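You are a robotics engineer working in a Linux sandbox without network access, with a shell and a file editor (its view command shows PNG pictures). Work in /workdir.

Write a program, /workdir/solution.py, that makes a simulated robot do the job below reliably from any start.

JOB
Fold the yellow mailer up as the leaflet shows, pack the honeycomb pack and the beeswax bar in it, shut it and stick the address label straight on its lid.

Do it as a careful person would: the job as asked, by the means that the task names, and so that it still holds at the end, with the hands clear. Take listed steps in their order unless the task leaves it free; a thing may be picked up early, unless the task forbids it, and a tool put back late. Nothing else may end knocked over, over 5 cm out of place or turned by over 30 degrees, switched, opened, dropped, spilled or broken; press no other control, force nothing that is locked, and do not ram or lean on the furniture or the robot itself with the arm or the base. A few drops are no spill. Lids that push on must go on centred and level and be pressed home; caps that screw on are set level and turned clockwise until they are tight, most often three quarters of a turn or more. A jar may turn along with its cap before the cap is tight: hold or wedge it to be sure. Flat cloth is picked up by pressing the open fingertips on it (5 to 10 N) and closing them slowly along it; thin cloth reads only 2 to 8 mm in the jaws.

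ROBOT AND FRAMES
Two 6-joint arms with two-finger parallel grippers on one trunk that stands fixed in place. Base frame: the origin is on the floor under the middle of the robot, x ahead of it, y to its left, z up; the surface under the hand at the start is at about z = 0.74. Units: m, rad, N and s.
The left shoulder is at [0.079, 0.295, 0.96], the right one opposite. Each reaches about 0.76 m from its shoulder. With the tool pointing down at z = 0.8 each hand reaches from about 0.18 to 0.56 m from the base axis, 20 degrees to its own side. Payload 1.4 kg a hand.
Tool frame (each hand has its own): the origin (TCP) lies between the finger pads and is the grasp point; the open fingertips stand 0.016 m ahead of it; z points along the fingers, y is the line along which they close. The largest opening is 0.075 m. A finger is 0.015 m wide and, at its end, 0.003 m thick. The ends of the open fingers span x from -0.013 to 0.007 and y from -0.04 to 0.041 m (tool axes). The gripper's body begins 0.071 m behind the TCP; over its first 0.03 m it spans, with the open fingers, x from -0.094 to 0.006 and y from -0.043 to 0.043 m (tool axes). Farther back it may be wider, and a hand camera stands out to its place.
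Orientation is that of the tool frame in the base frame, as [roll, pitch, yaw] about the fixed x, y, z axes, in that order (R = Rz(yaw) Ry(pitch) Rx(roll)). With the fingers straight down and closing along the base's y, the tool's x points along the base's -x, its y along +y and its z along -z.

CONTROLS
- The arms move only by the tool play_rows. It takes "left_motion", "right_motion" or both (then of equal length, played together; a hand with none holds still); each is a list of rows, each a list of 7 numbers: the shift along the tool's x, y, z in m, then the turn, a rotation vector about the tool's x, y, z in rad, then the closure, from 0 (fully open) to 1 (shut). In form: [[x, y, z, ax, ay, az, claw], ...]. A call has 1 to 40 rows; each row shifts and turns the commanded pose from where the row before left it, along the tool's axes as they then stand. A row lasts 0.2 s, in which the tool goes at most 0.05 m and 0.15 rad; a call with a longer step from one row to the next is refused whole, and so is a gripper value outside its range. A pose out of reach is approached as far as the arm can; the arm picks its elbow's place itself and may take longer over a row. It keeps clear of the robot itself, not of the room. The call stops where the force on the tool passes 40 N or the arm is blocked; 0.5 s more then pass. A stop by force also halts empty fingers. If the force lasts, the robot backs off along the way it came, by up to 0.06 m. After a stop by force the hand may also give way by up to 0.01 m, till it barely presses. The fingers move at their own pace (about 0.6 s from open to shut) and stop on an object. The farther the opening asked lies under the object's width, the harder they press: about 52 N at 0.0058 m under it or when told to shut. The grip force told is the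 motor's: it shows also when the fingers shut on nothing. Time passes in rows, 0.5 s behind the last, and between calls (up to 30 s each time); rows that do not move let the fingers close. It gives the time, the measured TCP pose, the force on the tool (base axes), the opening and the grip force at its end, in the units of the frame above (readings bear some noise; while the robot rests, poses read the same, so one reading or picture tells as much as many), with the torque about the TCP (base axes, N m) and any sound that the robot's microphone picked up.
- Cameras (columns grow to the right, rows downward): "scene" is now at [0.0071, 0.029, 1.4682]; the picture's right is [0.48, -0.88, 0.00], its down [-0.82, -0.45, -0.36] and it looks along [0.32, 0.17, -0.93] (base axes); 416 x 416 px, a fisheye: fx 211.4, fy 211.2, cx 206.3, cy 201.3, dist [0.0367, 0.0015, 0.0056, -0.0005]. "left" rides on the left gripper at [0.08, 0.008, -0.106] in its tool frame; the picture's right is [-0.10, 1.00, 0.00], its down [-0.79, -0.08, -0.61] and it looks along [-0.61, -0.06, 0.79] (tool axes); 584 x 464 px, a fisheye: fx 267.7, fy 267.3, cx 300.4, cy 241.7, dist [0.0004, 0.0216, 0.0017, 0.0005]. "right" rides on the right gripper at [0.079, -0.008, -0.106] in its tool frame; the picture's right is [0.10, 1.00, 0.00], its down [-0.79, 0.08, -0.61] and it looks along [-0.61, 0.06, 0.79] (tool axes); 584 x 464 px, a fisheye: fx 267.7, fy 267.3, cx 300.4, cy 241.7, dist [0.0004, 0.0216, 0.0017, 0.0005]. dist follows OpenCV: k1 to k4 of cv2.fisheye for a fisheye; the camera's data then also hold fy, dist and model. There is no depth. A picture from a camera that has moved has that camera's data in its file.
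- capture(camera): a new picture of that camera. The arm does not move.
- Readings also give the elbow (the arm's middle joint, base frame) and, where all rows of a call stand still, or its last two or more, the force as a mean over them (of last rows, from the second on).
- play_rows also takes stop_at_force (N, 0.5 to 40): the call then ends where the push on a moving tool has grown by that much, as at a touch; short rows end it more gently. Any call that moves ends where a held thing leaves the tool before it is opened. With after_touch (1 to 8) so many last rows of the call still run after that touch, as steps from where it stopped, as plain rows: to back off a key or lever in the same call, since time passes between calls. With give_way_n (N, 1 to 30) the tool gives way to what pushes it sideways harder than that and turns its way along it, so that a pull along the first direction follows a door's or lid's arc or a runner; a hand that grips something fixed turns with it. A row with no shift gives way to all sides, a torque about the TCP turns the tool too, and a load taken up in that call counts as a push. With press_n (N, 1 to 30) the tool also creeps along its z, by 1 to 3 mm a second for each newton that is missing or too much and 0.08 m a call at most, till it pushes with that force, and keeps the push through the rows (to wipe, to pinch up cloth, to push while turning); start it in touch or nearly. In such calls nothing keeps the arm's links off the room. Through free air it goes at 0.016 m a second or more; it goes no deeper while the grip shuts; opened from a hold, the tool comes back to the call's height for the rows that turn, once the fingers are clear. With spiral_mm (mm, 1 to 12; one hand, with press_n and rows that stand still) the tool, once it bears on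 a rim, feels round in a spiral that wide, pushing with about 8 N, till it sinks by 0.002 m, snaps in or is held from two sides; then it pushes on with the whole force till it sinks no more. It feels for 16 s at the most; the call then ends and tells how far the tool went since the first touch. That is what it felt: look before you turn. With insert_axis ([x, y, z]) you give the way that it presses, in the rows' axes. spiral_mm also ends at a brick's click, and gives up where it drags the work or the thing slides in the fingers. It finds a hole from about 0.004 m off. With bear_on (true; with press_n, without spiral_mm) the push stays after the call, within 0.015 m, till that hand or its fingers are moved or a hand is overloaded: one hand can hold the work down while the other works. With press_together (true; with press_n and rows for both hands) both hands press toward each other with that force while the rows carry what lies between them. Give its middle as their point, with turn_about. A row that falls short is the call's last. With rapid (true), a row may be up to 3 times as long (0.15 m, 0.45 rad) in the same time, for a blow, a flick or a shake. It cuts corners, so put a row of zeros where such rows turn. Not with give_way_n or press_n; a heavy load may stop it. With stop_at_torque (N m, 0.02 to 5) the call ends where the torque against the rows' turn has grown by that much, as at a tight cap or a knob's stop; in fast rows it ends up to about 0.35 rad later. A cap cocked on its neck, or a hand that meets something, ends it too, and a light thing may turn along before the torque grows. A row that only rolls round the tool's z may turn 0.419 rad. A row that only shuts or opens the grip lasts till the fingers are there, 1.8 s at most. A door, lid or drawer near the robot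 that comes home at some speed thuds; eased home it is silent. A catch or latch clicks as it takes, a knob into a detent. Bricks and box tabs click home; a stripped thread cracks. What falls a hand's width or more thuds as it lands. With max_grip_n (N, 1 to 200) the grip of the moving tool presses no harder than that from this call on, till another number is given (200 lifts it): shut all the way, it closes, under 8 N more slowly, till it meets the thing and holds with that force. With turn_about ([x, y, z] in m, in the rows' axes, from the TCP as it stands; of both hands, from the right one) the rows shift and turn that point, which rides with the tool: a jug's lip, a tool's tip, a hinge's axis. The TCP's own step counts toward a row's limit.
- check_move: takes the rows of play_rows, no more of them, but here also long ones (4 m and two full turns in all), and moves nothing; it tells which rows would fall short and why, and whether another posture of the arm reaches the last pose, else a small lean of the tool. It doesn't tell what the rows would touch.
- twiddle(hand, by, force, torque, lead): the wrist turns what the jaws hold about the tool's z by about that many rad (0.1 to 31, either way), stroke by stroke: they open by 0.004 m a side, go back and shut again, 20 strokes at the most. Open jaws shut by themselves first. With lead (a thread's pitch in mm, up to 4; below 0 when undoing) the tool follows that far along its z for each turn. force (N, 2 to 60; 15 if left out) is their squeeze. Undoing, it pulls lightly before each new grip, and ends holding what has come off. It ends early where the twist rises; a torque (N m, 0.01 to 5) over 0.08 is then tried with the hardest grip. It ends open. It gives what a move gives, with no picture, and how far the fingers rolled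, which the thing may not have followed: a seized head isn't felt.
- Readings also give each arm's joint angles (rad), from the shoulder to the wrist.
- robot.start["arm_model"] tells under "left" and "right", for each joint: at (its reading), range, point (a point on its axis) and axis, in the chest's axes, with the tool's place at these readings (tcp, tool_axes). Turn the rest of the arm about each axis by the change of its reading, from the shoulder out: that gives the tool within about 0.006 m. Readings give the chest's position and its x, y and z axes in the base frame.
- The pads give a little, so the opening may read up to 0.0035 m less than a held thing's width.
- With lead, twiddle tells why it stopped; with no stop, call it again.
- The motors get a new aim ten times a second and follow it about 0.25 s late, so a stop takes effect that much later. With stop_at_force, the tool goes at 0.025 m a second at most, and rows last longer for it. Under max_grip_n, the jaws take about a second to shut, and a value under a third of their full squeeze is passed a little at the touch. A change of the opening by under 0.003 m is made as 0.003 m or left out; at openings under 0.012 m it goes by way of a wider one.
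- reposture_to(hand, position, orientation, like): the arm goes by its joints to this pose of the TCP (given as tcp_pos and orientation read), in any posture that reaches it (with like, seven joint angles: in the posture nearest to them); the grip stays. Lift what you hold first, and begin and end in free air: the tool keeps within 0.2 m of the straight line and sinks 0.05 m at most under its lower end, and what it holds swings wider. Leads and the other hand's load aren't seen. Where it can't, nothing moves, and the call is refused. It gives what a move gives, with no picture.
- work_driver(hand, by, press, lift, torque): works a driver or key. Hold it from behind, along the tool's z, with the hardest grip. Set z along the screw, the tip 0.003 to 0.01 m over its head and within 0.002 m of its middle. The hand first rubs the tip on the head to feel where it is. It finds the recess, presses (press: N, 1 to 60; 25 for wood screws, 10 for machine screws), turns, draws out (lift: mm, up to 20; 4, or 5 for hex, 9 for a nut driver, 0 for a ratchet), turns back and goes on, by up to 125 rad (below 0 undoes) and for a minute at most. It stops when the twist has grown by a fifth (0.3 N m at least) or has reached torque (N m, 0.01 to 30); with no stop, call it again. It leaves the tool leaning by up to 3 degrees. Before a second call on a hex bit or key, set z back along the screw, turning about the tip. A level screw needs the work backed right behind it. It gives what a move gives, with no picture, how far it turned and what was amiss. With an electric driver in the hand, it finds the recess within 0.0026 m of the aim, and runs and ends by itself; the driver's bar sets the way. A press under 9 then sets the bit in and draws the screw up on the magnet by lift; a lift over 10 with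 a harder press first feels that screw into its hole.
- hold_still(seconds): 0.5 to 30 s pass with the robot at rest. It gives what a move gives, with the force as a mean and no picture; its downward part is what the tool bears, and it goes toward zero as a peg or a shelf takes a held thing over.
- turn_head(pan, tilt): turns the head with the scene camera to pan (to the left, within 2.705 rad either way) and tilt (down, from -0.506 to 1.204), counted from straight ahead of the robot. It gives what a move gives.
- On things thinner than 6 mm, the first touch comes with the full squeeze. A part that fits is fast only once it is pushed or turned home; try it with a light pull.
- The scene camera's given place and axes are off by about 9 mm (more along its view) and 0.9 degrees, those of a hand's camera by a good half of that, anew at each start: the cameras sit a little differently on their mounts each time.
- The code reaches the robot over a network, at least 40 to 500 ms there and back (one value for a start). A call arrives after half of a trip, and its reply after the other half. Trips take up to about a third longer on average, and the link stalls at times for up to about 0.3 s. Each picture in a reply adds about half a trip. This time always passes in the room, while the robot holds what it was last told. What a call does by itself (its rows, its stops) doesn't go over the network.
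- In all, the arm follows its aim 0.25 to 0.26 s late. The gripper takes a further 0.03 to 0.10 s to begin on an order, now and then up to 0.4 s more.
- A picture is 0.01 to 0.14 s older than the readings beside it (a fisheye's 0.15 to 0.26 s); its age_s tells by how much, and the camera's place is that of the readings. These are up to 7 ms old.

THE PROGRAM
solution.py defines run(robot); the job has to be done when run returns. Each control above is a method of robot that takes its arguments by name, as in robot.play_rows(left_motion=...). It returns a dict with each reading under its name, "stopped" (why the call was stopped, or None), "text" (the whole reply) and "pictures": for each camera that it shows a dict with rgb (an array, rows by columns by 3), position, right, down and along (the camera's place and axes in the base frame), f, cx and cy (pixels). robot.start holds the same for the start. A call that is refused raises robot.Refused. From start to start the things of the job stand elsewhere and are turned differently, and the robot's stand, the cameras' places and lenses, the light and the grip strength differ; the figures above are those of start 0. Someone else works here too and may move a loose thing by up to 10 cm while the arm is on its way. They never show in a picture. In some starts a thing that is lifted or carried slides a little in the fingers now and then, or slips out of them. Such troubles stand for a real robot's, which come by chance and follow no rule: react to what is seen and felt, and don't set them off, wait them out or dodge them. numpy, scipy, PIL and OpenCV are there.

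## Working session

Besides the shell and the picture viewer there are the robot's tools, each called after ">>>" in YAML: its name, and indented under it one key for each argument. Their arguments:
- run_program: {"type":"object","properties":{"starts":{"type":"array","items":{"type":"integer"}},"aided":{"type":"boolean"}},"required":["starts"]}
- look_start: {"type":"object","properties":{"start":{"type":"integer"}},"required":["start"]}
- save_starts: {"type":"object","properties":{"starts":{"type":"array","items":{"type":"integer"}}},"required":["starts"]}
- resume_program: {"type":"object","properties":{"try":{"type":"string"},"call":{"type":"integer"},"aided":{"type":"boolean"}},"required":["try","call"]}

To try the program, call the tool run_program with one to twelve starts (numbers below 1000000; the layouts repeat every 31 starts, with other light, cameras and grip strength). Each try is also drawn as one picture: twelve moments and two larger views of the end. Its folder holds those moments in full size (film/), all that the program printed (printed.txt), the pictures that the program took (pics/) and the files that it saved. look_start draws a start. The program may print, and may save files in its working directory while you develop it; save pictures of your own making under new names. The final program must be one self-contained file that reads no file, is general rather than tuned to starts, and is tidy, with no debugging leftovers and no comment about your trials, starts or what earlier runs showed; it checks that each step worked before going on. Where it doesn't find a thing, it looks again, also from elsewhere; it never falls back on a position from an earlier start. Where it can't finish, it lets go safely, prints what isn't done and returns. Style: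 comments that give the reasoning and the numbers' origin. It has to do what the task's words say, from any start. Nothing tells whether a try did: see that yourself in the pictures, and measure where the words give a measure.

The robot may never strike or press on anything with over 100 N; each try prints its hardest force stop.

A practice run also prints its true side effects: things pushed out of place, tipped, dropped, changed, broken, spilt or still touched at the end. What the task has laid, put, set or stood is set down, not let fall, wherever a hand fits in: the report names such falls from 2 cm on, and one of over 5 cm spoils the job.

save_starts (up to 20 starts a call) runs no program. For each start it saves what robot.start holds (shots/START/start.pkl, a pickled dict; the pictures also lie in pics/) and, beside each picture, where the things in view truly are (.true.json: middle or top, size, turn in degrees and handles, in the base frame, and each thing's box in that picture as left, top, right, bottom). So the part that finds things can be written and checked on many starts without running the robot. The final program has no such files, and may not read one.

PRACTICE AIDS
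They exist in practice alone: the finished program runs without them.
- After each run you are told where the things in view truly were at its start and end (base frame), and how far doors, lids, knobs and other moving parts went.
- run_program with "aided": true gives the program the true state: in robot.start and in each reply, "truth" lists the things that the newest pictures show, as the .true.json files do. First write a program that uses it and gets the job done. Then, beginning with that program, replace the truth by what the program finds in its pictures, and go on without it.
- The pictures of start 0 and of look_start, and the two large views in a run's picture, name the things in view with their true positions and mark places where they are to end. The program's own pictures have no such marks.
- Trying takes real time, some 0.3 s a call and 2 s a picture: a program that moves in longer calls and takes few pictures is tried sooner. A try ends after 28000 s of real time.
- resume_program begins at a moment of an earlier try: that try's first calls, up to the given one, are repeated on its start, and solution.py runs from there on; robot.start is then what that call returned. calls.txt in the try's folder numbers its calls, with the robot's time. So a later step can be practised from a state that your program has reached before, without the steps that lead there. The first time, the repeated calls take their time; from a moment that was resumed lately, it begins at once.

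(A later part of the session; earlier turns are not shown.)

View /workdir/dev/v.png

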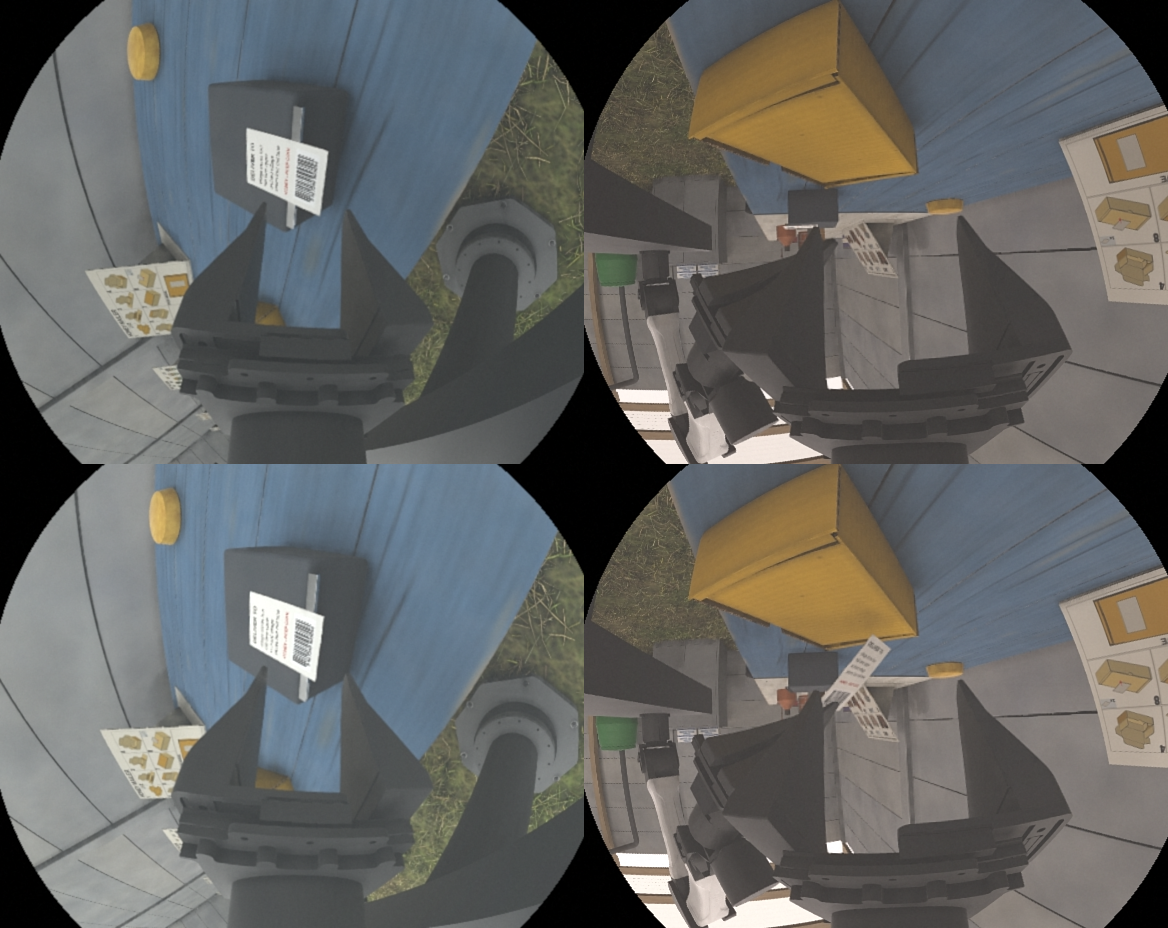

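>>> run_program:
  starts: [3124,3125,3126,3127,3128,3129,3130,3131,3132,3133,3134,3135]

```text
start 3124: the program ran to its end; ended at 1156 s after 537 calls; force stops 0; side effects: none; picture: runs/082_start3124/film.png
truly, at the start (base frame, m): yellow mailer middle [0.442, 0.078, 0.741], turned -147.0 degrees; honeycomb pack middle [0.434, 0.304, 0.753], turned -24.0 degrees; yellow mailer inside top [0.444, 0.074, 0.743], turned -147.0 degrees; beeswax bar middle [0.332, 0.305, 0.75], turned -105.0 degrees; address label middle [0.518, -0.302, 0.815], turned -61.0 degrees; yellow mailer right inner wall middle [0.281, -0.026, 0.741], turned to 0.0 degrees (shut 90.0, open 0.0); yellow mailer right wall top middle [0.308, -0.009, 0.741], turned to 0.0 degrees (shut 90.0, open 0.0); yellow mailer right front ear middle [0.294, 0.085, 0.741], turned to -0.0 degrees (shut 90.0, open 0.0); yellow mailer right outer wall middle [0.335, 0.009, 0.741], turned to -0.0 degrees (shut 90.0, open 0.0); yellow mailer right back ear middle [0.387, -0.061, 0.741], turned to 0.0 degrees (shut 90.0, open 0.0); yellow mailer front wall middle [0.395, 0.152, 0.741], turned to 0.0 degrees (shut 90.0, open 0.0); yellow mailer right lid wing middle [0.446, -0.129, 0.741], turned to 0.0 degrees (shut 90.0, open 0.0); yellow mailer left front ear middle [0.497, 0.216, 0.741], turned to -0.0 degrees (shut 90.0, open 0.0); yellow mailer back wall middle [0.49, 0.004, 0.741], turned to -0.0 degrees (shut 90.0, open 0.0); yellow mailer left outer wall middle [0.55, 0.147, 0.741], turned to -0.0 degrees (shut 90.0, open 0.0); yellow mailer lid middle [0.536, -0.069, 0.741], turned to -0.0 degrees (shut 90.0, open 0.0)
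truly, at the end (base frame, m): yellow mailer middle [0.394, 0.064, 0.741], turned -48.0 degrees; address label middle [0.406, 0.05, 0.799], turned -47.0 degrees; yellow mailer left wall top middle [0.33, 0.136, 0.799], turned to 92.0 degrees (shut 90.0, open 0.0); yellow mailer left outer wall middle [0.328, 0.138, 0.771], turned to 89.5 degrees (shut 90.0, open 0.0)
truly, parts that move: yellow mailer right inner wall turns from 90 (shut) to 0 (open) degrees: 0 at the start, 0 to 110.3 on the way, 88.9 at the end; yellow mailer right wall top turns from 90 (shut) to 0 (open) degrees: 0 at the start, 0 to 99.4 on the way, 90.4 at the end; yellow mailer right front ear turns from 90 (shut) to 0 (open) degrees: -0 at the start, -27.1 to 156.2 on the way, 89.7 at the end; yellow mailer right outer wall turns from 90 (shut) to 0 (open) degrees: -0 at the start, -0 to 90.5 on the way, 89.5 at the end; yellow mailer right back ear turns from 90 (shut) to 0 (open) degrees: 0 at the start, -0.1 to 152.2 on the way, 89.5 at the end; yellow mailer front wall turns from 90 (shut) to 0 (open) degrees: 0 at the start, 0 to 146.1 on the way, 89.3 at the end; yellow mailer right lid wing turns from 90 (shut) to 0 (open) degrees: 0 at the start, 0 to 164.2 on the way, 95.3 at the end; yellow mailer left front ear turns from 90 (shut) to 0 (open) degrees: -0 at the start, -27.1 to 154.8 on the way, 89.6 at the end
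The mailer is folded, packed, shut and labelled.

start 3125: the program ran to its end; ended at 1454 s after 546 calls; force stops 0; side effects: none; picture: runs/082_start3125/film.png
truly, at the start (base frame, m): yellow mailer middle [0.448, 0.128, 0.741], turned 95.0 degrees; honeycomb pack middle [0.441, 0.42, 0.753], turned -107.0 degrees; yellow mailer inside top [0.444, 0.128, 0.743], turned 95.0 degrees; beeswax bar middle [0.585, 0.376, 0.75], turned 16.0 degrees; address label middle [0.482, -0.248, 0.815], turned -115.0 degrees; yellow mailer left lid wing middle [0.282, 0.006, 0.741], turned to 0.0 degrees (shut 90.0, open 0.0); yellow mailer left back ear middle [0.371, 0.0, 0.741], turned to 0.0 degrees (shut 90.0, open 0.0); yellow mailer right back ear middle [0.352, 0.242, 0.741], turned to 0.0 degrees (shut 90.0, open 0.0); yellow mailer right inner wall middle [0.433, 0.319, 0.741], turned to 0.0 degrees (shut 90.0, open 0.0); yellow mailer lid middle [0.274, 0.114, 0.741], turned to -0.0 degrees (shut 90.0, open 0.0); yellow mailer right wall top middle [0.435, 0.287, 0.741], turned to 0.0 degrees (shut 90.0, open 0.0); yellow mailer right lid wing middle [0.264, 0.222, 0.741], turned to 0.0 degrees (shut 90.0, open 0.0); yellow mailer tuck flap middle [0.192, 0.107, 0.741], turned to -0.0 degrees (shut 90.0, open 0.0); yellow mailer right outer wall middle [0.438, 0.255, 0.741], turned to -0.0 degrees (shut 90.0, open 0.0); yellow mailer back wall middle [0.36, 0.121, 0.741], turned to -0.0 degrees (shut 90.0, open 0.0); yellow mailer left outer wall middle [0.458, 0.001, 0.741], turned to -0.0 degrees (shut 90.0, open 0.0)
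truly, at the end (base frame, m): yellow mailer middle [0.373, 0.08, 0.741], turned -47.0 degrees; address label middle [0.394, 0.065, 0.799], turned -48.0 degrees; label feeder middle [0.52, -0.268, 0.777], turned -114.0 degrees; yellow mailer left wall top middle [0.308, 0.149, 0.799], turned to 92.0 degrees (shut 90.0, open 0.0); yellow mailer left outer wall middle [0.306, 0.152, 0.771], turned to 89.5 degrees (shut 90.0, open 0.0)
truly, parts that move: yellow mailer left lid wing turns from 90 (shut) to 0 (open) degrees: 0 at the start, -0.3 to 166.4 on the way, 96.5 at the end; yellow mailer left back ear turns from 90 (shut) to 0 (open) degrees: 0 at the start, 0 to 151.4 on the way, 89.5 at the end; yellow mailer right back ear turns from 90 (shut) to 0 (open) degrees: 0 at the start, 0 to 155.7 on the way, 89.5 at the end; yellow mailer right inner wall turns from 90 (shut) to 0 (open) degrees: 0 at the start, 0 to 106.4 on the way, 86.9 at the end; yellow mailer lid turns from 90 (shut) to 0 (open) degrees: -0 at the start, -0.1 to 91.3 on the way, 91.2 at the end; yellow mailer right wall top turns from 90 (shut) to 0 (open) degrees: 0 at the start, -0.3 to 99.4 on the way, 92.3 at the end; yellow mailer right lid wing turns from 90 (shut) to 0 (open) degrees: 0 at the start, 0 to 165.6 on the way, 96.3 at the end; yellow mailer tuck flap turns from 90 (shut) to 0 (open) degrees: -0 at the start, -0.9 to 121.2 on the way, 88.3 at the end
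The mailer is folded, packed, shut and labelled.

start 3126: the program ran to its end; ended at 1151 s after 518 calls; force stops 0; side effects: none; picture: runs/082_start3126/film.png
truly, at the start (base frame, m): yellow mailer middle [0.36, 0.024, 0.741], turned -74.0 degrees; honeycomb pack middle [0.358, 0.409, 0.753], turned 36.0 degrees; yellow mailer inside top [0.363, 0.026, 0.743], turned -74.0 degrees; beeswax bar middle [0.3, 0.302, 0.75], turned 164.0 degrees; address label middle [0.316, -0.281, 0.815], turned -102.0 degrees; yellow mailer front wall middle [0.275, 0.0, 0.741], turned to 0.0 degrees (shut 90.0, open 0.0); yellow mailer left inner wall middle [0.306, 0.208, 0.741], turned to 0.0 degrees (shut 90.0, open 0.0); yellow mailer left wall top middle [0.315, 0.178, 0.741], turned to 0.0 degrees (shut 90.0, open 0.0); yellow mailer right front ear middle [0.31, -0.116, 0.741], turned to -0.0 degrees (shut 90.0, open 0.0); yellow mailer left outer wall middle [0.324, 0.147, 0.741], turned to -0.0 degrees (shut 90.0, open 0.0); yellow mailer right outer wall middle [0.395, -0.098, 0.741], turned to -0.0 degrees (shut 90.0, open 0.0); yellow mailer left back ear middle [0.409, 0.165, 0.741], turned to 0.0 degrees (shut 90.0, open 0.0); yellow mailer left front ear middle [0.242, 0.116, 0.741], turned to -0.0 degrees (shut 90.0, open 0.0); yellow mailer right wall top middle [0.404, -0.129, 0.741], turned to 0.0 degrees (shut 90.0, open 0.0); yellow mailer right inner wall middle [0.413, -0.16, 0.741], turned to 0.0 degrees (shut 90.0, open 0.0); yellow mailer back wall middle [0.444, 0.049, 0.741], turned to -0.0 degrees (shut 90.0, open 0.0)
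truly, at the end (base frame, m): yellow mailer middle [0.393, 0.061, 0.741], turned -48.0 degrees; address label middle [0.411, 0.046, 0.799], turned -48.0 degrees; label feeder middle [0.358, -0.29, 0.777], turned -102.0 degrees; yellow mailer left wall top middle [0.329, 0.131, 0.799], turned to 92.6 degrees (shut 90.0, open 0.0); yellow mailer left outer wall middle [0.327, 0.134, 0.771], turned to 89.5 degrees (shut 90.0, open 0.0)
truly, parts that move: yellow mailer front wall turns from 90 (shut) to 0 (open) degrees: 0 at the start, 0 to 145.3 on the way, 89.4 at the end; yellow mailer left inner wall turns from 90 (shut) to 0 (open) degrees: 0 at the start, 0 to 109.6 on the way, 86.6 at the end; yellow mailer left wall top turns from 90 (shut) to 0 (open) degrees: 0 at the start, 0 to 94.5 on the way, 92.6 at the end; yellow mailer right front ear turns from 90 (shut) to 0 (open) degrees: -0 at the start, -25 to 155.2 on the way, 89.6 at the end; yellow mailer left outer wall turns from 90 (shut) to 0 (open) degrees: -0 at the start, -0 to 90.4 on the way, 89.5 at the end; yellow mailer right outer wall turns from 90 (shut) to 0 (open) degrees: -0 at the start, -0 to 90.5 on the way, 89.5 at the end; yellow mailer left back ear turns from 90 (shut) to 0 (open) degrees: 0 at the start, 0 to 151.9 on the way, 89.5 at the end; yellow mailer left front ear turns from 90 (shut) to 0 (open) degrees: -0 at the start, -25 to 155.1 on the way, 89.6 at the end
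Trying again: the bar is not where it was
The mailer is folded, packed, shut and labelled.

start 3127: the program ran to its end; ended at 1246 s after 561 calls; force stops 0; side effects: none; picture: runs/082_start3127/film.png
truly, at the start (base frame, m): yellow mailer middle [0.382, 0.02, 0.741], turned 35.0 degrees; honeycomb pack middle [0.395, 0.488, 0.753], turned 27.0 degrees; yellow mailer inside top [0.38, 0.023, 0.743], turned 35.0 degrees; beeswax bar middle [0.509, 0.477, 0.75], turned 52.0 degrees; address label middle [0.312, -0.221, 0.815], turned -92.0 degrees; yellow mailer left back ear middle [0.234, 0.021, 0.741], turned to 0.0 degrees (shut 90.0, open 0.0); yellow mailer left outer wall middle [0.278, -0.054, 0.741], turned to -0.0 degrees (shut 90.0, open 0.0); yellow mailer left wall top middle [0.252, -0.072, 0.741], turned to 0.0 degrees (shut 90.0, open 0.0); yellow mailer back wall middle [0.332, 0.092, 0.741], turned to -0.0 degrees (shut 90.0, open 0.0); yellow mailer left inner wall middle [0.226, -0.091, 0.741], turned to 0.0 degrees (shut 90.0, open 0.0); yellow mailer left lid wing middle [0.193, 0.101, 0.741], turned to 0.0 degrees (shut 90.0, open 0.0); yellow mailer left front ear middle [0.334, -0.121, 0.741], turned to -0.0 degrees (shut 90.0, open 0.0); yellow mailer lid middle [0.282, 0.163, 0.741], turned to -0.0 degrees (shut 90.0, open 0.0); yellow mailer front wall middle [0.433, -0.052, 0.741], turned to 0.0 degrees (shut 90.0, open 0.0); yellow mailer tuck flap middle [0.234, 0.23, 0.741], turned to -0.0 degrees (shut 90.0, open 0.0); yellow mailer right lid wing middle [0.369, 0.226, 0.741], turned to 0.0 degrees (shut 90.0, open 0.0)
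truly, at the end (base frame, m): yellow mailer middle [0.385, 0.058, 0.741], turned -50.0 degrees; address label middle [0.396, 0.04, 0.799], turned -51.0 degrees; label feeder middle [0.355, -0.223, 0.777], turned -92.0 degrees; yellow mailer left wall top middle [0.324, 0.131, 0.8], turned to 90.3 degrees (shut 90.0, open 0.0); yellow mailer left outer wall middle [0.322, 0.134, 0.771], turned to 89.5 degrees (shut 90.0, open 0.0)
truly, parts that move: yellow mailer left back ear turns from 90 (shut) to 0 (open) degrees: 0 at the start, 0 to 153.2 on the way, 89.5 at the end; yellow mailer left outer wall turns from 90 (shut) to 0 (open) degrees: -0 at the start, -0 to 90.4 on the way, 89.5 at the end; yellow mailer left wall top turns from 90 (shut) to 0 (open) degrees: 0 at the start, 0 to 99 on the way, 90.3 at the end; yellow mailer back wall turns from 90 (shut) to 0 (open) degrees: -0 at the start, -0.9 to 91.3 on the way, 91.1 at the end; yellow mailer left inner wall turns from 90 (shut) to 0 (open) degrees: 0 at the start, 0 to 110 on the way, 88.9 at the end; yellow mailer left lid wing turns from 90 (shut) to 0 (open) degrees: 0 at the start, 0 to 165.8 on the way, 96 at the end; yellow mailer left front ear turns from 90 (shut) to 0 (open) degrees: -0 at the start, -27.9 to 155.5 on the way, 89.6 at the end; yellow mailer lid turns from 90 (shut) to 0 (open) degrees: -0 at the start, -0.1 to 91.2 on the way, 91.2 at the end
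The mailer is folded, packed, shut and labelled.

start 3128: the program ran to its end; ended at 1252 s after 560 calls; force stops 1, the hardest at 40 N; side effects: none; picture: runs/082_start3128/film.png
truly, at the start (base frame, m): yellow mailer middle [0.356, 0.121, 0.741], turned -151.0 degrees; honeycomb pack middle [0.351, 0.306, 0.753], turned 11.0 degrees; yellow mailer inside top [0.358, 0.118, 0.743], turned -151.0 degrees; beeswax bar middle [0.464, 0.442, 0.75], turned 25.0 degrees; address label middle [0.511, -0.285, 0.815], turned -106.0 degrees; yellow mailer right back ear middle [0.292, -0.013, 0.741], turned to 0.0 degrees (shut 90.0, open 0.0); yellow mailer right outer wall middle [0.244, 0.06, 0.741], turned to -0.0 degrees (shut 90.0, open 0.0); yellow mailer right wall top middle [0.216, 0.044, 0.741], turned to 0.0 degrees (shut 90.0, open 0.0); yellow mailer right inner wall middle [0.188, 0.029, 0.741], turned to 0.0 degrees (shut 90.0, open 0.0); yellow mailer right lid wing middle [0.346, -0.085, 0.741], turned to 0.0 degrees (shut 90.0, open 0.0); yellow mailer front wall middle [0.313, 0.198, 0.741], turned to 0.0 degrees (shut 90.0, open 0.0); yellow mailer back wall middle [0.398, 0.044, 0.741], turned to -0.0 degrees (shut 90.0, open 0.0); yellow mailer left front ear middle [0.42, 0.256, 0.741], turned to -0.0 degrees (shut 90.0, open 0.0); yellow mailer right front ear middle [0.208, 0.139, 0.741], turned to -0.0 degrees (shut 90.0, open 0.0); yellow mailer lid middle [0.44, -0.032, 0.741], turned to -0.0 degrees (shut 90.0, open 0.0); yellow mailer left outer wall middle [0.467, 0.183, 0.741], turned to -0.0 degrees (shut 90.0, open 0.0)
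truly, at the end (base frame, m): yellow mailer middle [0.391, 0.058, 0.741], turned -49.0 degrees; address label middle [0.406, 0.04, 0.799], turned -50.0 degrees; yellow mailer left wall top middle [0.329, 0.131, 0.799], turned to 93.0 degrees (shut 90.0, open 0.0); yellow mailer left outer wall middle [0.327, 0.133, 0.771], turned to 89.5 degrees (shut 90.0, open 0.0)
truly, parts that move: yellow mailer right back ear turns from 90 (shut) to 0 (open) degrees: 0 at the start, 0 to 153.7 on the way, 89.5 at the end; yellow mailer right outer wall turns from 90 (shut) to 0 (open) degrees: -0 at the start, -0 to 90.4 on the way, 89.5 at the end; yellow mailer right wall top turns from 90 (shut) to 0 (open) degrees: 0 at the start, -0.1 to 99.3 on the way, 90.2 at the end; yellow mailer right inner wall turns from 90 (shut) to 0 (open) degrees: 0 at the start, -0.1 to 102.7 on the way, 89.1 at the end; yellow mailer right lid wing turns from 90 (shut) to 0 (open) degrees: 0 at the start, 0 to 163.6 on the way, 94.9 at the end; yellow mailer front wall turns from 90 (shut) to 0 (open) degrees: 0 at the start, 0 to 144.8 on the way, 89.4 at the end; yellow mailer back wall turns from 90 (shut) to 0 (open) degrees: -0 at the start, -0 to 91.3 on the way, 91.1 at the end; yellow mailer left front ear turns from 90 (shut) to 0 (open) degrees: -0 at the start, -23.6 to 155.7 on the way, 89.6 at the end
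The mailer is folded, packed, shut and labelled.

start 3129: the program ran to its end; ended at 1168 s after 522 calls; force stops 0; side effects: none; picture: runs/082_start3129/film.png
truly, at the start (base frame, m): yellow mailer middle [0.415, -0.013, 0.741], turned -30.0 degrees; honeycomb pack middle [0.41, 0.282, 0.753], turned 74.0 degrees; yellow mailer inside top [0.417, -0.009, 0.743], turned -30.0 degrees; beeswax bar middle [0.528, 0.354, 0.75], turned 74.0 degrees; address label middle [0.535, -0.334, 0.815], turned -63.0 degrees; yellow mailer front wall middle [0.371, -0.089, 0.741], turned to 0.0 degrees (shut 90.0, open 0.0); yellow mailer left front ear middle [0.267, -0.027, 0.741], turned to -0.0 degrees (shut 90.0, open 0.0); yellow mailer left back ear middle [0.353, 0.123, 0.741], turned to 0.0 degrees (shut 90.0, open 0.0); yellow mailer left wall top middle [0.276, 0.067, 0.741], turned to 0.0 degrees (shut 90.0, open 0.0); yellow mailer left outer wall middle [0.305, 0.051, 0.741], turned to -0.0 degrees (shut 90.0, open 0.0); yellow mailer left inner wall middle [0.249, 0.083, 0.741], turned to 0.0 degrees (shut 90.0, open 0.0); yellow mailer right front ear middle [0.477, -0.148, 0.741], turned to -0.0 degrees (shut 90.0, open 0.0); yellow mailer left lid wing middle [0.409, 0.194, 0.741], turned to 0.0 degrees (shut 90.0, open 0.0); yellow mailer right outer wall middle [0.526, -0.076, 0.741], turned to -0.0 degrees (shut 90.0, open 0.0); yellow mailer back wall middle [0.459, 0.064, 0.741], turned to -0.0 degrees (shut 90.0, open 0.0); yellow mailer right wall top middle [0.554, -0.092, 0.741], turned to 0.0 degrees (shut 90.0, open 0.0)
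truly, at the end (base frame, m): yellow mailer middle [0.394, 0.064, 0.741], turned -48.0 degrees; address label middle [0.407, 0.047, 0.799], turned -49.0 degrees; suction nozzle middle [0.4, 0.816, 0.765], turned -90.0 degrees; yellow mailer left wall top middle [0.331, 0.135, 0.799], turned to 93.1 degrees (shut 90.0, open 0.0); yellow mailer left outer wall middle [0.328, 0.137, 0.771], turned to 89.5 degrees (shut 90.0, open 0.0)
truly, parts that move: yellow mailer front wall turns from 90 (shut) to 0 (open) degrees: 0 at the start, 0 to 144.8 on the way, 89.3 at the end; yellow mailer left front ear turns from 90 (shut) to 0 (open) degrees: -0 at the start, -23.6 to 155.1 on the way, 89.6 at the end; yellow mailer left back ear turns from 90 (shut) to 0 (open) degrees: 0 at the start, -0.1 to 147.6 on the way, 89.5 at the end; yellow mailer left wall top turns from 90 (shut) to 0 (open) degrees: 0 at the start, 0 to 98.3 on the way, 93.1 at the end; yellow mailer left outer wall turns from 90 (shut) to 0 (open) degrees: -0 at the start, -0 to 90.4 on the way, 89.5 at the end; yellow mailer left inner wall turns from 90 (shut) to 0 (open) degrees: 0 at the start, 0 to 112.5 on the way, 86.2 at the end; yellow mailer right front ear turns from 90 (shut) to 0 (open) degrees: -0 at the start, -23.6 to 155.7 on the way, 89.7 at the end; yellow mailer left lid wing turns from 90 (shut) to 0 (open) degrees: 0 at the start, 0 to 166.4 on the way, 96.5 at the end
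The mailer is folded, packed, shut and labelled.

start 3130: the program ran to its end; ended at 1358 s after 565 calls; force stops 0; side effects: none; picture: runs/082_start3130/film.png
truly, at the start (base frame, m): yellow mailer middle [0.51, -0.099, 0.741], turned 74.0 degrees; honeycomb pack middle [0.412, 0.231, 0.753], turned -180.0 degrees; yellow mailer inside top [0.506, -0.098, 0.743], turned 74.0 degrees; beeswax bar middle [0.576, 0.227, 0.75], turned 54.0 degrees; address label middle [0.464, -0.398, 0.815], turned -104.0 degrees; yellow mailer left lid wing middle [0.311, -0.156, 0.741], turned to 0.0 degrees (shut 90.0, open 0.0); yellow mailer lid middle [0.342, -0.052, 0.741], turned to -0.0 degrees (shut 90.0, open 0.0); yellow mailer left back ear middle [0.394, -0.192, 0.741], turned to 0.0 degrees (shut 90.0, open 0.0); yellow mailer tuck flap middle [0.263, -0.029, 0.741], turned to -0.0 degrees (shut 90.0, open 0.0); yellow mailer back wall middle [0.425, -0.075, 0.741], turned to -0.0 degrees (shut 90.0, open 0.0); yellow mailer left outer wall middle [0.475, -0.222, 0.741], turned to -0.0 degrees (shut 90.0, open 0.0); yellow mailer right lid wing middle [0.371, 0.053, 0.741], turned to 0.0 degrees (shut 90.0, open 0.0); yellow mailer left wall top middle [0.466, -0.253, 0.741], turned to 0.0 degrees (shut 90.0, open 0.0); yellow mailer left inner wall middle [0.458, -0.284, 0.741], turned to 0.0 degrees (shut 90.0, open 0.0); yellow mailer right back ear middle [0.46, 0.041, 0.741], turned to 0.0 degrees (shut 90.0, open 0.0); yellow mailer left front ear middle [0.56, -0.239, 0.741], turned to -0.0 degrees (shut 90.0, open 0.0)
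truly, at the end (base frame, m): yellow mailer middle [0.388, 0.075, 0.741], turned -47.0 degrees; address label middle [0.407, 0.057, 0.799], turned -47.0 degrees; label feeder middle [0.505, -0.409, 0.777], turned -104.0 degrees; suction nozzle middle [0.45, 0.816, 0.765], turned -90.0 degrees; yellow mailer left wall top middle [0.322, 0.145, 0.799], turned to 92.3 degrees (shut 90.0, open 0.0); yellow mailer left outer wall middle [0.32, 0.147, 0.771], turned to 89.5 degrees (shut 90.0, open 0.0)
truly, parts that move: yellow mailer left lid wing turns from 90 (shut) to 0 (open) degrees: 0 at the start, 0 to 166.6 on the way, 96.2 at the end; yellow mailer lid turns from 90 (shut) to 0 (open) degrees: -0 at the start, -0.3 to 91.2 on the way, 91.2 at the end; yellow mailer left back ear turns from 90 (shut) to 0 (open) degrees: 0 at the start, 0 to 155.5 on the way, 89.5 at the end; yellow mailer tuck flap turns from 90 (shut) to 0 (open) degrees: -0 at the start, -0.2 to 120.5 on the way, 88.3 at the end; yellow mailer back wall turns from 90 (shut) to 0 (open) degrees: -0 at the start, -0.9 to 91.3 on the way, 91.1 at the end; yellow mailer left outer wall turns from 90 (shut) to 0 (open) degrees: -0 at the start, -0.1 to 90.4 on the way, 89.5 at the end; yellow mailer right lid wing turns from 90 (shut) to 0 (open) degrees: 0 at the start, 0 to 164 on the way, 95.4 at the end; yellow mailer left wall top turns from 90 (shut) to 0 (open) degrees: 0 at the start, -0.2 to 98.9 on the way, 92.3 at the end
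The mailer is folded, packed, shut and labelled.

start 3131: the program ran to its end; ended at 1235 s after 541 calls; force stops 0; side effects: none; picture: runs/082_start3131/film.png
truly, at the start (base frame, m): yellow mailer middle [0.403, 0.11, 0.741], turned 177.0 degrees; honeycomb pack middle [0.457, 0.314, 0.753], turned 162.0 degrees; yellow mailer inside top [0.403, 0.106, 0.743], turned 177.0 degrees; beeswax bar middle [0.412, 0.455, 0.75], turned 39.0 degrees; address label middle [0.436, -0.332, 0.815], turned -115.0 degrees; yellow mailer right lid wing middle [0.287, -0.06, 0.741], turned to 0.0 degrees (shut 90.0, open 0.0); yellow mailer right front ear middle [0.286, 0.202, 0.741], turned to -0.0 degrees (shut 90.0, open 0.0); yellow mailer right back ear middle [0.278, 0.029, 0.741], turned to 0.0 degrees (shut 90.0, open 0.0); yellow mailer front wall middle [0.407, 0.198, 0.741], turned to 0.0 degrees (shut 90.0, open 0.0); yellow mailer right outer wall middle [0.276, 0.116, 0.741], turned to -0.0 degrees (shut 90.0, open 0.0); yellow mailer lid middle [0.395, -0.064, 0.741], turned to -0.0 degrees (shut 90.0, open 0.0); yellow mailer right wall top middle [0.244, 0.118, 0.741], turned to -0.0 degrees (shut 90.0, open 0.0); yellow mailer back wall middle [0.399, 0.022, 0.741], turned to -0.0 degrees (shut 90.0, open 0.0); yellow mailer right inner wall middle [0.212, 0.119, 0.741], turned to -0.0 degrees (shut 90.0, open 0.0); yellow mailer tuck flap middle [0.391, -0.147, 0.741], turned to -0.0 degrees (shut 90.0, open 0.0); yellow mailer left front ear middle [0.528, 0.191, 0.741], turned to -0.0 degrees (shut 90.0, open 0.0)
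truly, at the end (base frame, m): yellow mailer middle [0.385, 0.072, 0.741], turned -50.0 degrees; address label middle [0.396, 0.053, 0.799], turned -52.0 degrees; label feeder middle [0.475, -0.351, 0.777], turned -115.0 degrees; yellow mailer left wall top middle [0.324, 0.145, 0.799], turned to 92.4 degrees (shut 90.0, open 0.0); yellow mailer left outer wall middle [0.322, 0.147, 0.771], turned to 89.5 degrees (shut 90.0, open 0.0)
truly, parts that move: yellow mailer right lid wing turns from 90 (shut) to 0 (open) degrees: 0 at the start, 0 to 172 on the way, 100.5 at the end; yellow mailer right front ear turns from 90 (shut) to 0 (open) degrees: -0 at the start, -25.9 to 155.7 on the way, 89.6 at the end; yellow mailer right back ear turns from 90 (shut) to 0 (open) degrees: 0 at the start, 0 to 152.9 on the way, 89.5 at the end; yellow mailer front wall turns from 90 (shut) to 0 (open) degrees: 0 at the start, 0 to 145.6 on the way, 89.4 at the end; yellow mailer right outer wall turns from 90 (shut) to 0 (open) degrees: -0 at the start, -0 to 90.4 on the way, 89.5 at the end; yellow mailer lid turns from 90 (shut) to 0 (open) degrees: -0 at the start, -1.6 to 91.3 on the way, 91.3 at the end; yellow mailer right wall top turns from 90 (shut) to 0 (open) degrees: -0 at the start, -0.7 to 99.2 on the way, 89.2 at the end; yellow mailer back wall turns from 90 (shut) to 0 (open) degrees: -0 at the start, -0.2 to 91.3 on the way, 91 at the end
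The mailer is folded, packed, shut and labelled.

start 3132: the program ran to its end; ended at 1158 s after 514 calls; force stops 1, the hardest at 40 N; side effects: none; picture: runs/082_start3132/film.png
truly, at the start (base frame, m): yellow mailer middle [0.43, -0.004, 0.741], turned -122.0 degrees; honeycomb pack middle [0.416, 0.325, 0.753], turned 175.0 degrees; yellow mailer inside top [0.433, -0.007, 0.743], turned -122.0 degrees; beeswax bar middle [0.222, 0.326, 0.75], turned 5.0 degrees; address label middle [0.377, -0.308, 0.815], turned -109.0 degrees; yellow mailer right front ear middle [0.292, -0.061, 0.741], turned to -0.0 degrees (shut 90.0, open 0.0); yellow mailer right outer wall middle [0.362, -0.113, 0.741], turned to -0.0 degrees (shut 90.0, open 0.0); yellow mailer right wall top middle [0.345, -0.14, 0.741], turned to 0.0 degrees (shut 90.0, open 0.0); yellow mailer right inner wall middle [0.328, -0.167, 0.741], turned to 0.0 degrees (shut 90.0, open 0.0); yellow mailer left front ear middle [0.42, 0.144, 0.741], turned to -0.0 degrees (shut 90.0, open 0.0); yellow mailer right back ear middle [0.439, -0.153, 0.741], turned to 0.0 degrees (shut 90.0, open 0.0); yellow mailer front wall middle [0.355, 0.042, 0.741], turned to 0.0 degrees (shut 90.0, open 0.0); yellow mailer back wall middle [0.505, -0.051, 0.741], turned to -0.0 degrees (shut 90.0, open 0.0); yellow mailer left outer wall middle [0.497, 0.104, 0.741], turned to -0.0 degrees (shut 90.0, open 0.0); yellow mailer left wall top middle [0.514, 0.131, 0.741], turned to 0.0 degrees (shut 90.0, open 0.0); yellow mailer left inner wall middle [0.531, 0.158, 0.741], turned to 0.0 degrees (shut 90.0, open 0.0)
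truly, at the end (base frame, m): yellow mailer middle [0.386, 0.067, 0.741], turned -48.0 degrees; address label middle [0.401, 0.051, 0.799], turned -48.0 degrees; label feeder middle [0.418, -0.322, 0.777], turned -109.0 degrees; yellow mailer left wall top middle [0.323, 0.138, 0.799], turned to 90.6 degrees (shut 90.0, open 0.0); yellow mailer left outer wall middle [0.321, 0.141, 0.771], turned to 89.5 degrees (shut 90.0, open 0.0)
truly, parts that move: yellow mailer right front ear turns from 90 (shut) to 0 (open) degrees: -0 at the start, -23.4 to 155.3 on the way, 89.6 at the end; yellow mailer right outer wall turns from 90 (shut) to 0 (open) degrees: -0 at the start, -0 to 90.5 on the way, 89.5 at the end; yellow mailer right wall top turns from 90 (shut) to 0 (open) degrees: 0 at the start, -0.1 to 99.3 on the way, 90.3 at the end; yellow mailer right inner wall turns from 90 (shut) to 0 (open) degrees: 0 at the start, -0.1 to 109 on the way, 89 at the end; yellow mailer left front ear turns from 90 (shut) to 0 (open) degrees: -0 at the start, -23.4 to 154.6 on the way, 89.6 at the end; yellow mailer right back ear turns from 90 (shut) to 0 (open) degrees: 0 at the start, 0 to 153.2 on the way, 89.5 at the end; yellow mailer front wall turns from 90 (shut) to 0 (open) degrees: 0 at the start, 0 to 144.7 on the way, 89.3 at the end; yellow mailer back wall turns from 90 (shut) to 0 (open) degrees: -0 at the start, -0.2 to 91.3 on the way, 91.1 at the end
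The mailer is folded, packed, shut and labelled.

start 3133: the program ran to its end; ended at 1238 s after 555 calls; force stops 0; side effects: none; picture: runs/082_start3133/film.png
truly, at the start (base frame, m): yellow mailer middle [0.474, 0.051, 0.741], turned 158.0 degrees; honeycomb pack middle [0.474, 0.35, 0.753], turned -31.0 degrees; yellow mailer inside top [0.473, 0.047, 0.743], turned 158.0 degrees; beeswax bar middle [0.667, 0.22, 0.75], turned -119.0 degrees; address label middle [0.629, -0.255, 0.815], turned -87.0 degrees; yellow mailer right lid wing middle [0.309, -0.072, 0.741], turned to 0.0 degrees (shut 90.0, open 0.0); yellow mailer lid middle [0.41, -0.111, 0.741], turned to -0.0 degrees (shut 90.0, open 0.0); yellow mailer right back ear middle [0.33, 0.015, 0.741], turned to 0.0 degrees (shut 90.0, open 0.0); yellow mailer tuck flap middle [0.379, -0.188, 0.741], turned to -0.0 degrees (shut 90.0, open 0.0); yellow mailer back wall middle [0.442, -0.031, 0.741], turned to -0.0 degrees (shut 90.0, open 0.0); yellow mailer right inner wall middle [0.296, 0.122, 0.741], turned to -0.0 degrees (shut 90.0, open 0.0); yellow mailer right wall top middle [0.326, 0.11, 0.741], turned to -0.0 degrees (shut 90.0, open 0.0); yellow mailer right outer wall middle [0.356, 0.098, 0.741], turned to -0.0 degrees (shut 90.0, open 0.0); yellow mailer right front ear middle [0.394, 0.176, 0.741], turned to -0.0 degrees (shut 90.0, open 0.0); yellow mailer left lid wing middle [0.51, -0.152, 0.741], turned to 0.0 degrees (shut 90.0, open 0.0); yellow mailer left back ear middle [0.555, -0.074, 0.741], turned to 0.0 degrees (shut 90.0, open 0.0)
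truly, at the end (base frame, m): yellow mailer middle [0.412, 0.065, 0.741], turned -49.0 degrees; address label middle [0.426, 0.049, 0.799], turned -50.0 degrees; yellow mailer left wall top middle [0.349, 0.137, 0.8], turned to 89.9 degrees (shut 90.0, open 0.0); yellow mailer left outer wall middle [0.347, 0.14, 0.771], turned to 89.5 degrees (shut 90.0, open 0.0)
truly, parts that move: yellow mailer right lid wing turns from 90 (shut) to 0 (open) degrees: 0 at the start, 0 to 166.1 on the way, 96.2 at the end; yellow mailer lid turns from 90 (shut) to 0 (open) degrees: -0 at the start, -1.7 to 91.2 on the way, 91.2 at the end; yellow mailer right back ear turns from 90 (shut) to 0 (open) degrees: 0 at the start, 0 to 153.7 on the way, 89.5 at the end; yellow mailer tuck flap turns from 90 (shut) to 0 (open) degrees: -0 at the start, -0.2 to 118.4 on the way, 88.4 at the end; yellow mailer back wall turns from 90 (shut) to 0 (open) degrees: -0 at the start, -0.1 to 91.3 on the way, 91.1 at the end; yellow mailer right inner wall turns from 90 (shut) to 0 (open) degrees: -0 at the start, -0 to 105.9 on the way, 86.2 at the end; yellow mailer right wall top turns from 90 (shut) to 0 (open) degrees: -0 at the start, -0.4 to 99.2 on the way, 93.1 at the end; yellow mailer right outer wall turns from 90 (shut) to 0 (open) degrees: -0 at the start, -0 to 90.5 on the way, 89.5 at the end
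The mailer is folded, packed, shut and labelled.

start 3134: the program ran to its end; ended at 1245 s after 567 calls; force stops 0; side effects: none; picture: runs/082_start3134/film.png
truly, at the start (base frame, m): yellow mailer middle [0.496, 0.037, 0.741], turned -47.0 degrees; honeycomb pack middle [0.453, 0.489, 0.753], turned 28.0 degrees; yellow mailer inside top [0.498, 0.04, 0.743], turned -47.0 degrees; beeswax bar middle [0.498, 0.331, 0.75], turned -99.0 degrees; address label middle [0.438, -0.233, 0.815], turned -81.0 degrees; yellow mailer left inner wall middle [0.365, 0.178, 0.741], turned to 0.0 degrees (shut 90.0, open 0.0); yellow mailer left front ear middle [0.35, 0.067, 0.741], turned to -0.0 degrees (shut 90.0, open 0.0); yellow mailer left wall top middle [0.387, 0.155, 0.741], turned to 0.0 degrees (shut 90.0, open 0.0); yellow mailer front wall middle [0.431, -0.022, 0.741], turned to 0.0 degrees (shut 90.0, open 0.0); yellow mailer left back ear middle [0.477, 0.185, 0.741], turned to 0.0 degrees (shut 90.0, open 0.0); yellow mailer left outer wall middle [0.409, 0.131, 0.741], turned to -0.0 degrees (shut 90.0, open 0.0); yellow mailer left lid wing middle [0.551, 0.236, 0.741], turned to 0.0 degrees (shut 90.0, open 0.0); yellow mailer right front ear middle [0.514, -0.11, 0.741], turned to -0.0 degrees (shut 90.0, open 0.0); label feeder middle [0.48, -0.226, 0.777], turned -81.0 degrees; yellow mailer back wall middle [0.56, 0.097, 0.741], turned to -0.0 degrees (shut 90.0, open 0.0); yellow mailer lid middle [0.624, 0.156, 0.741], turned to -0.0 degrees (shut 90.0, open 0.0)
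truly, at the end (base frame, m): yellow mailer middle [0.411, 0.061, 0.741], turned -49.0 degrees; address label middle [0.426, 0.043, 0.799], turned -49.0 degrees; yellow mailer left wall top middle [0.349, 0.133, 0.799], turned to 92.8 degrees (shut 90.0, open 0.0)
truly, parts that move: yellow mailer left inner wall turns from 90 (shut) to 0 (open) degrees: 0 at the start, 0 to 104.2 on the way, 86.4 at the end; yellow mailer left front ear turns from 90 (shut) to 0 (open) degrees: -0 at the start, -27.7 to 156 on the way, 89.7 at the end; yellow mailer left wall top turns from 90 (shut) to 0 (open) degrees: 0 at the start, -0.2 to 99.2 on the way, 92.8 at the end; yellow mailer front wall turns from 90 (shut) to 0 (open) degrees: 0 at the start, 0 to 146.2 on the way, 89.3 at the end; yellow mailer left back ear turns from 90 (shut) to 0 (open) degrees: 0 at the start, 0 to 152.1 on the way, 89.5 at the end; yellow mailer left outer wall turns from 90 (shut) to 0 (open) degrees: -0 at the start, -0 to 90.4 on the way, 89.5 at the end; yellow mailer left lid wing turns from 90 (shut) to 0 (open) degrees: 0 at the start, 0 to 167.5 on the way, 96.8 at the end; yellow mailer right front ear turns from 90 (shut) to 0 (open) degrees: -0 at the start, -27.7 to 155.6 on the way, 89.6 at the end
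The mailer is folded, packed, shut and labelled.

start 3135: the program ran to its end; ended at 1267 s after 531 calls; force stops 0; side effects: none; picture: runs/082_start3135/film.png
truly, at the start (base frame, m): yellow mailer middle [0.395, -0.03, 0.741], turned -84.0 degrees; honeycomb pack middle [0.286, 0.279, 0.753], turned -176.0 degrees; yellow mailer inside top [0.399, -0.03, 0.743], turned -84.0 degrees; beeswax bar middle [0.433, 0.297, 0.75], turned 156.0 degrees; address label middle [0.427, -0.411, 0.815], turned -71.0 degrees; yellow mailer right front ear middle [0.321, -0.159, 0.741], turned to -0.0 degrees (shut 90.0, open 0.0); yellow mailer left inner wall middle [0.376, 0.161, 0.741], turned to 0.0 degrees (shut 90.0, open 0.0); yellow mailer left wall top middle [0.379, 0.129, 0.741], turned to 0.0 degrees (shut 90.0, open 0.0); yellow mailer front wall middle [0.308, -0.039, 0.741], turned to 0.0 degrees (shut 90.0, open 0.0); yellow mailer right outer wall middle [0.408, -0.157, 0.741], turned to -0.0 degrees (shut 90.0, open 0.0); yellow mailer left outer wall middle [0.382, 0.097, 0.741], turned to -0.0 degrees (shut 90.0, open 0.0); yellow mailer right wall top middle [0.411, -0.189, 0.741], turned to 0.0 degrees (shut 90.0, open 0.0); yellow mailer left front ear middle [0.297, 0.082, 0.741], turned to -0.0 degrees (shut 90.0, open 0.0); yellow mailer right inner wall middle [0.415, -0.221, 0.741], turned to 0.0 degrees (shut 90.0, open 0.0); yellow mailer left back ear middle [0.469, 0.099, 0.741], turned to 0.0 degrees (shut 90.0, open 0.0); yellow mailer right back ear middle [0.494, -0.142, 0.741], turned to 0.0 degrees (shut 90.0, open 0.0)
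truly, at the end (base frame, m): yellow mailer middle [0.384, 0.077, 0.741], turned -46.0 degrees; address label middle [0.397, 0.058, 0.799], turned -47.0 degrees; label feeder middle [0.467, -0.397, 0.777], turned -71.0 degrees; suction nozzle middle [0.4, 0.766, 0.765], turned -90.0 degrees; yellow mailer left wall top middle [0.318, 0.146, 0.8], turned to 89.6 degrees (shut 90.0, open 0.0); yellow mailer left outer wall middle [0.316, 0.149, 0.771], turned to 89.5 degrees (shut 90.0, open 0.0)
truly, parts that move: yellow mailer right front ear turns from 90 (shut) to 0 (open) degrees: -0 at the start, -23.7 to 154.9 on the way, 89.6 at the end; yellow mailer left inner wall turns from 90 (shut) to 0 (open) degrees: 0 at the start, 0 to 111.1 on the way, 89.6 at the end; yellow mailer left wall top turns from 90 (shut) to 0 (open) degrees: 0 at the start, -0.1 to 99 on the way, 89.6 at the end; yellow mailer front wall turns from 90 (shut) to 0 (open) degrees: 0 at the start, 0 to 144.8 on the way, 89.3 at the end; yellow mailer right outer wall turns from 90 (shut) to 0 (open) degrees: -0 at the start, -0 to 90.4 on the way, 89.5 at the end; yellow mailer left outer wall turns from 90 (shut) to 0 (open) degrees: -0 at the start, -0 to 90.4 on the way, 89.5 at the end; yellow mailer right wall top turns from 90 (shut) to 0 (open) degrees: 0 at the start, -0.1 to 99.1 on the way, 89.7 at the end; yellow mailer left front ear turns from 90 (shut) to 0 (open) degrees: -0 at the start, -23.7 to 156 on the way, 89.6 at the end
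The mailer is folded, packed, shut and labelled.
```

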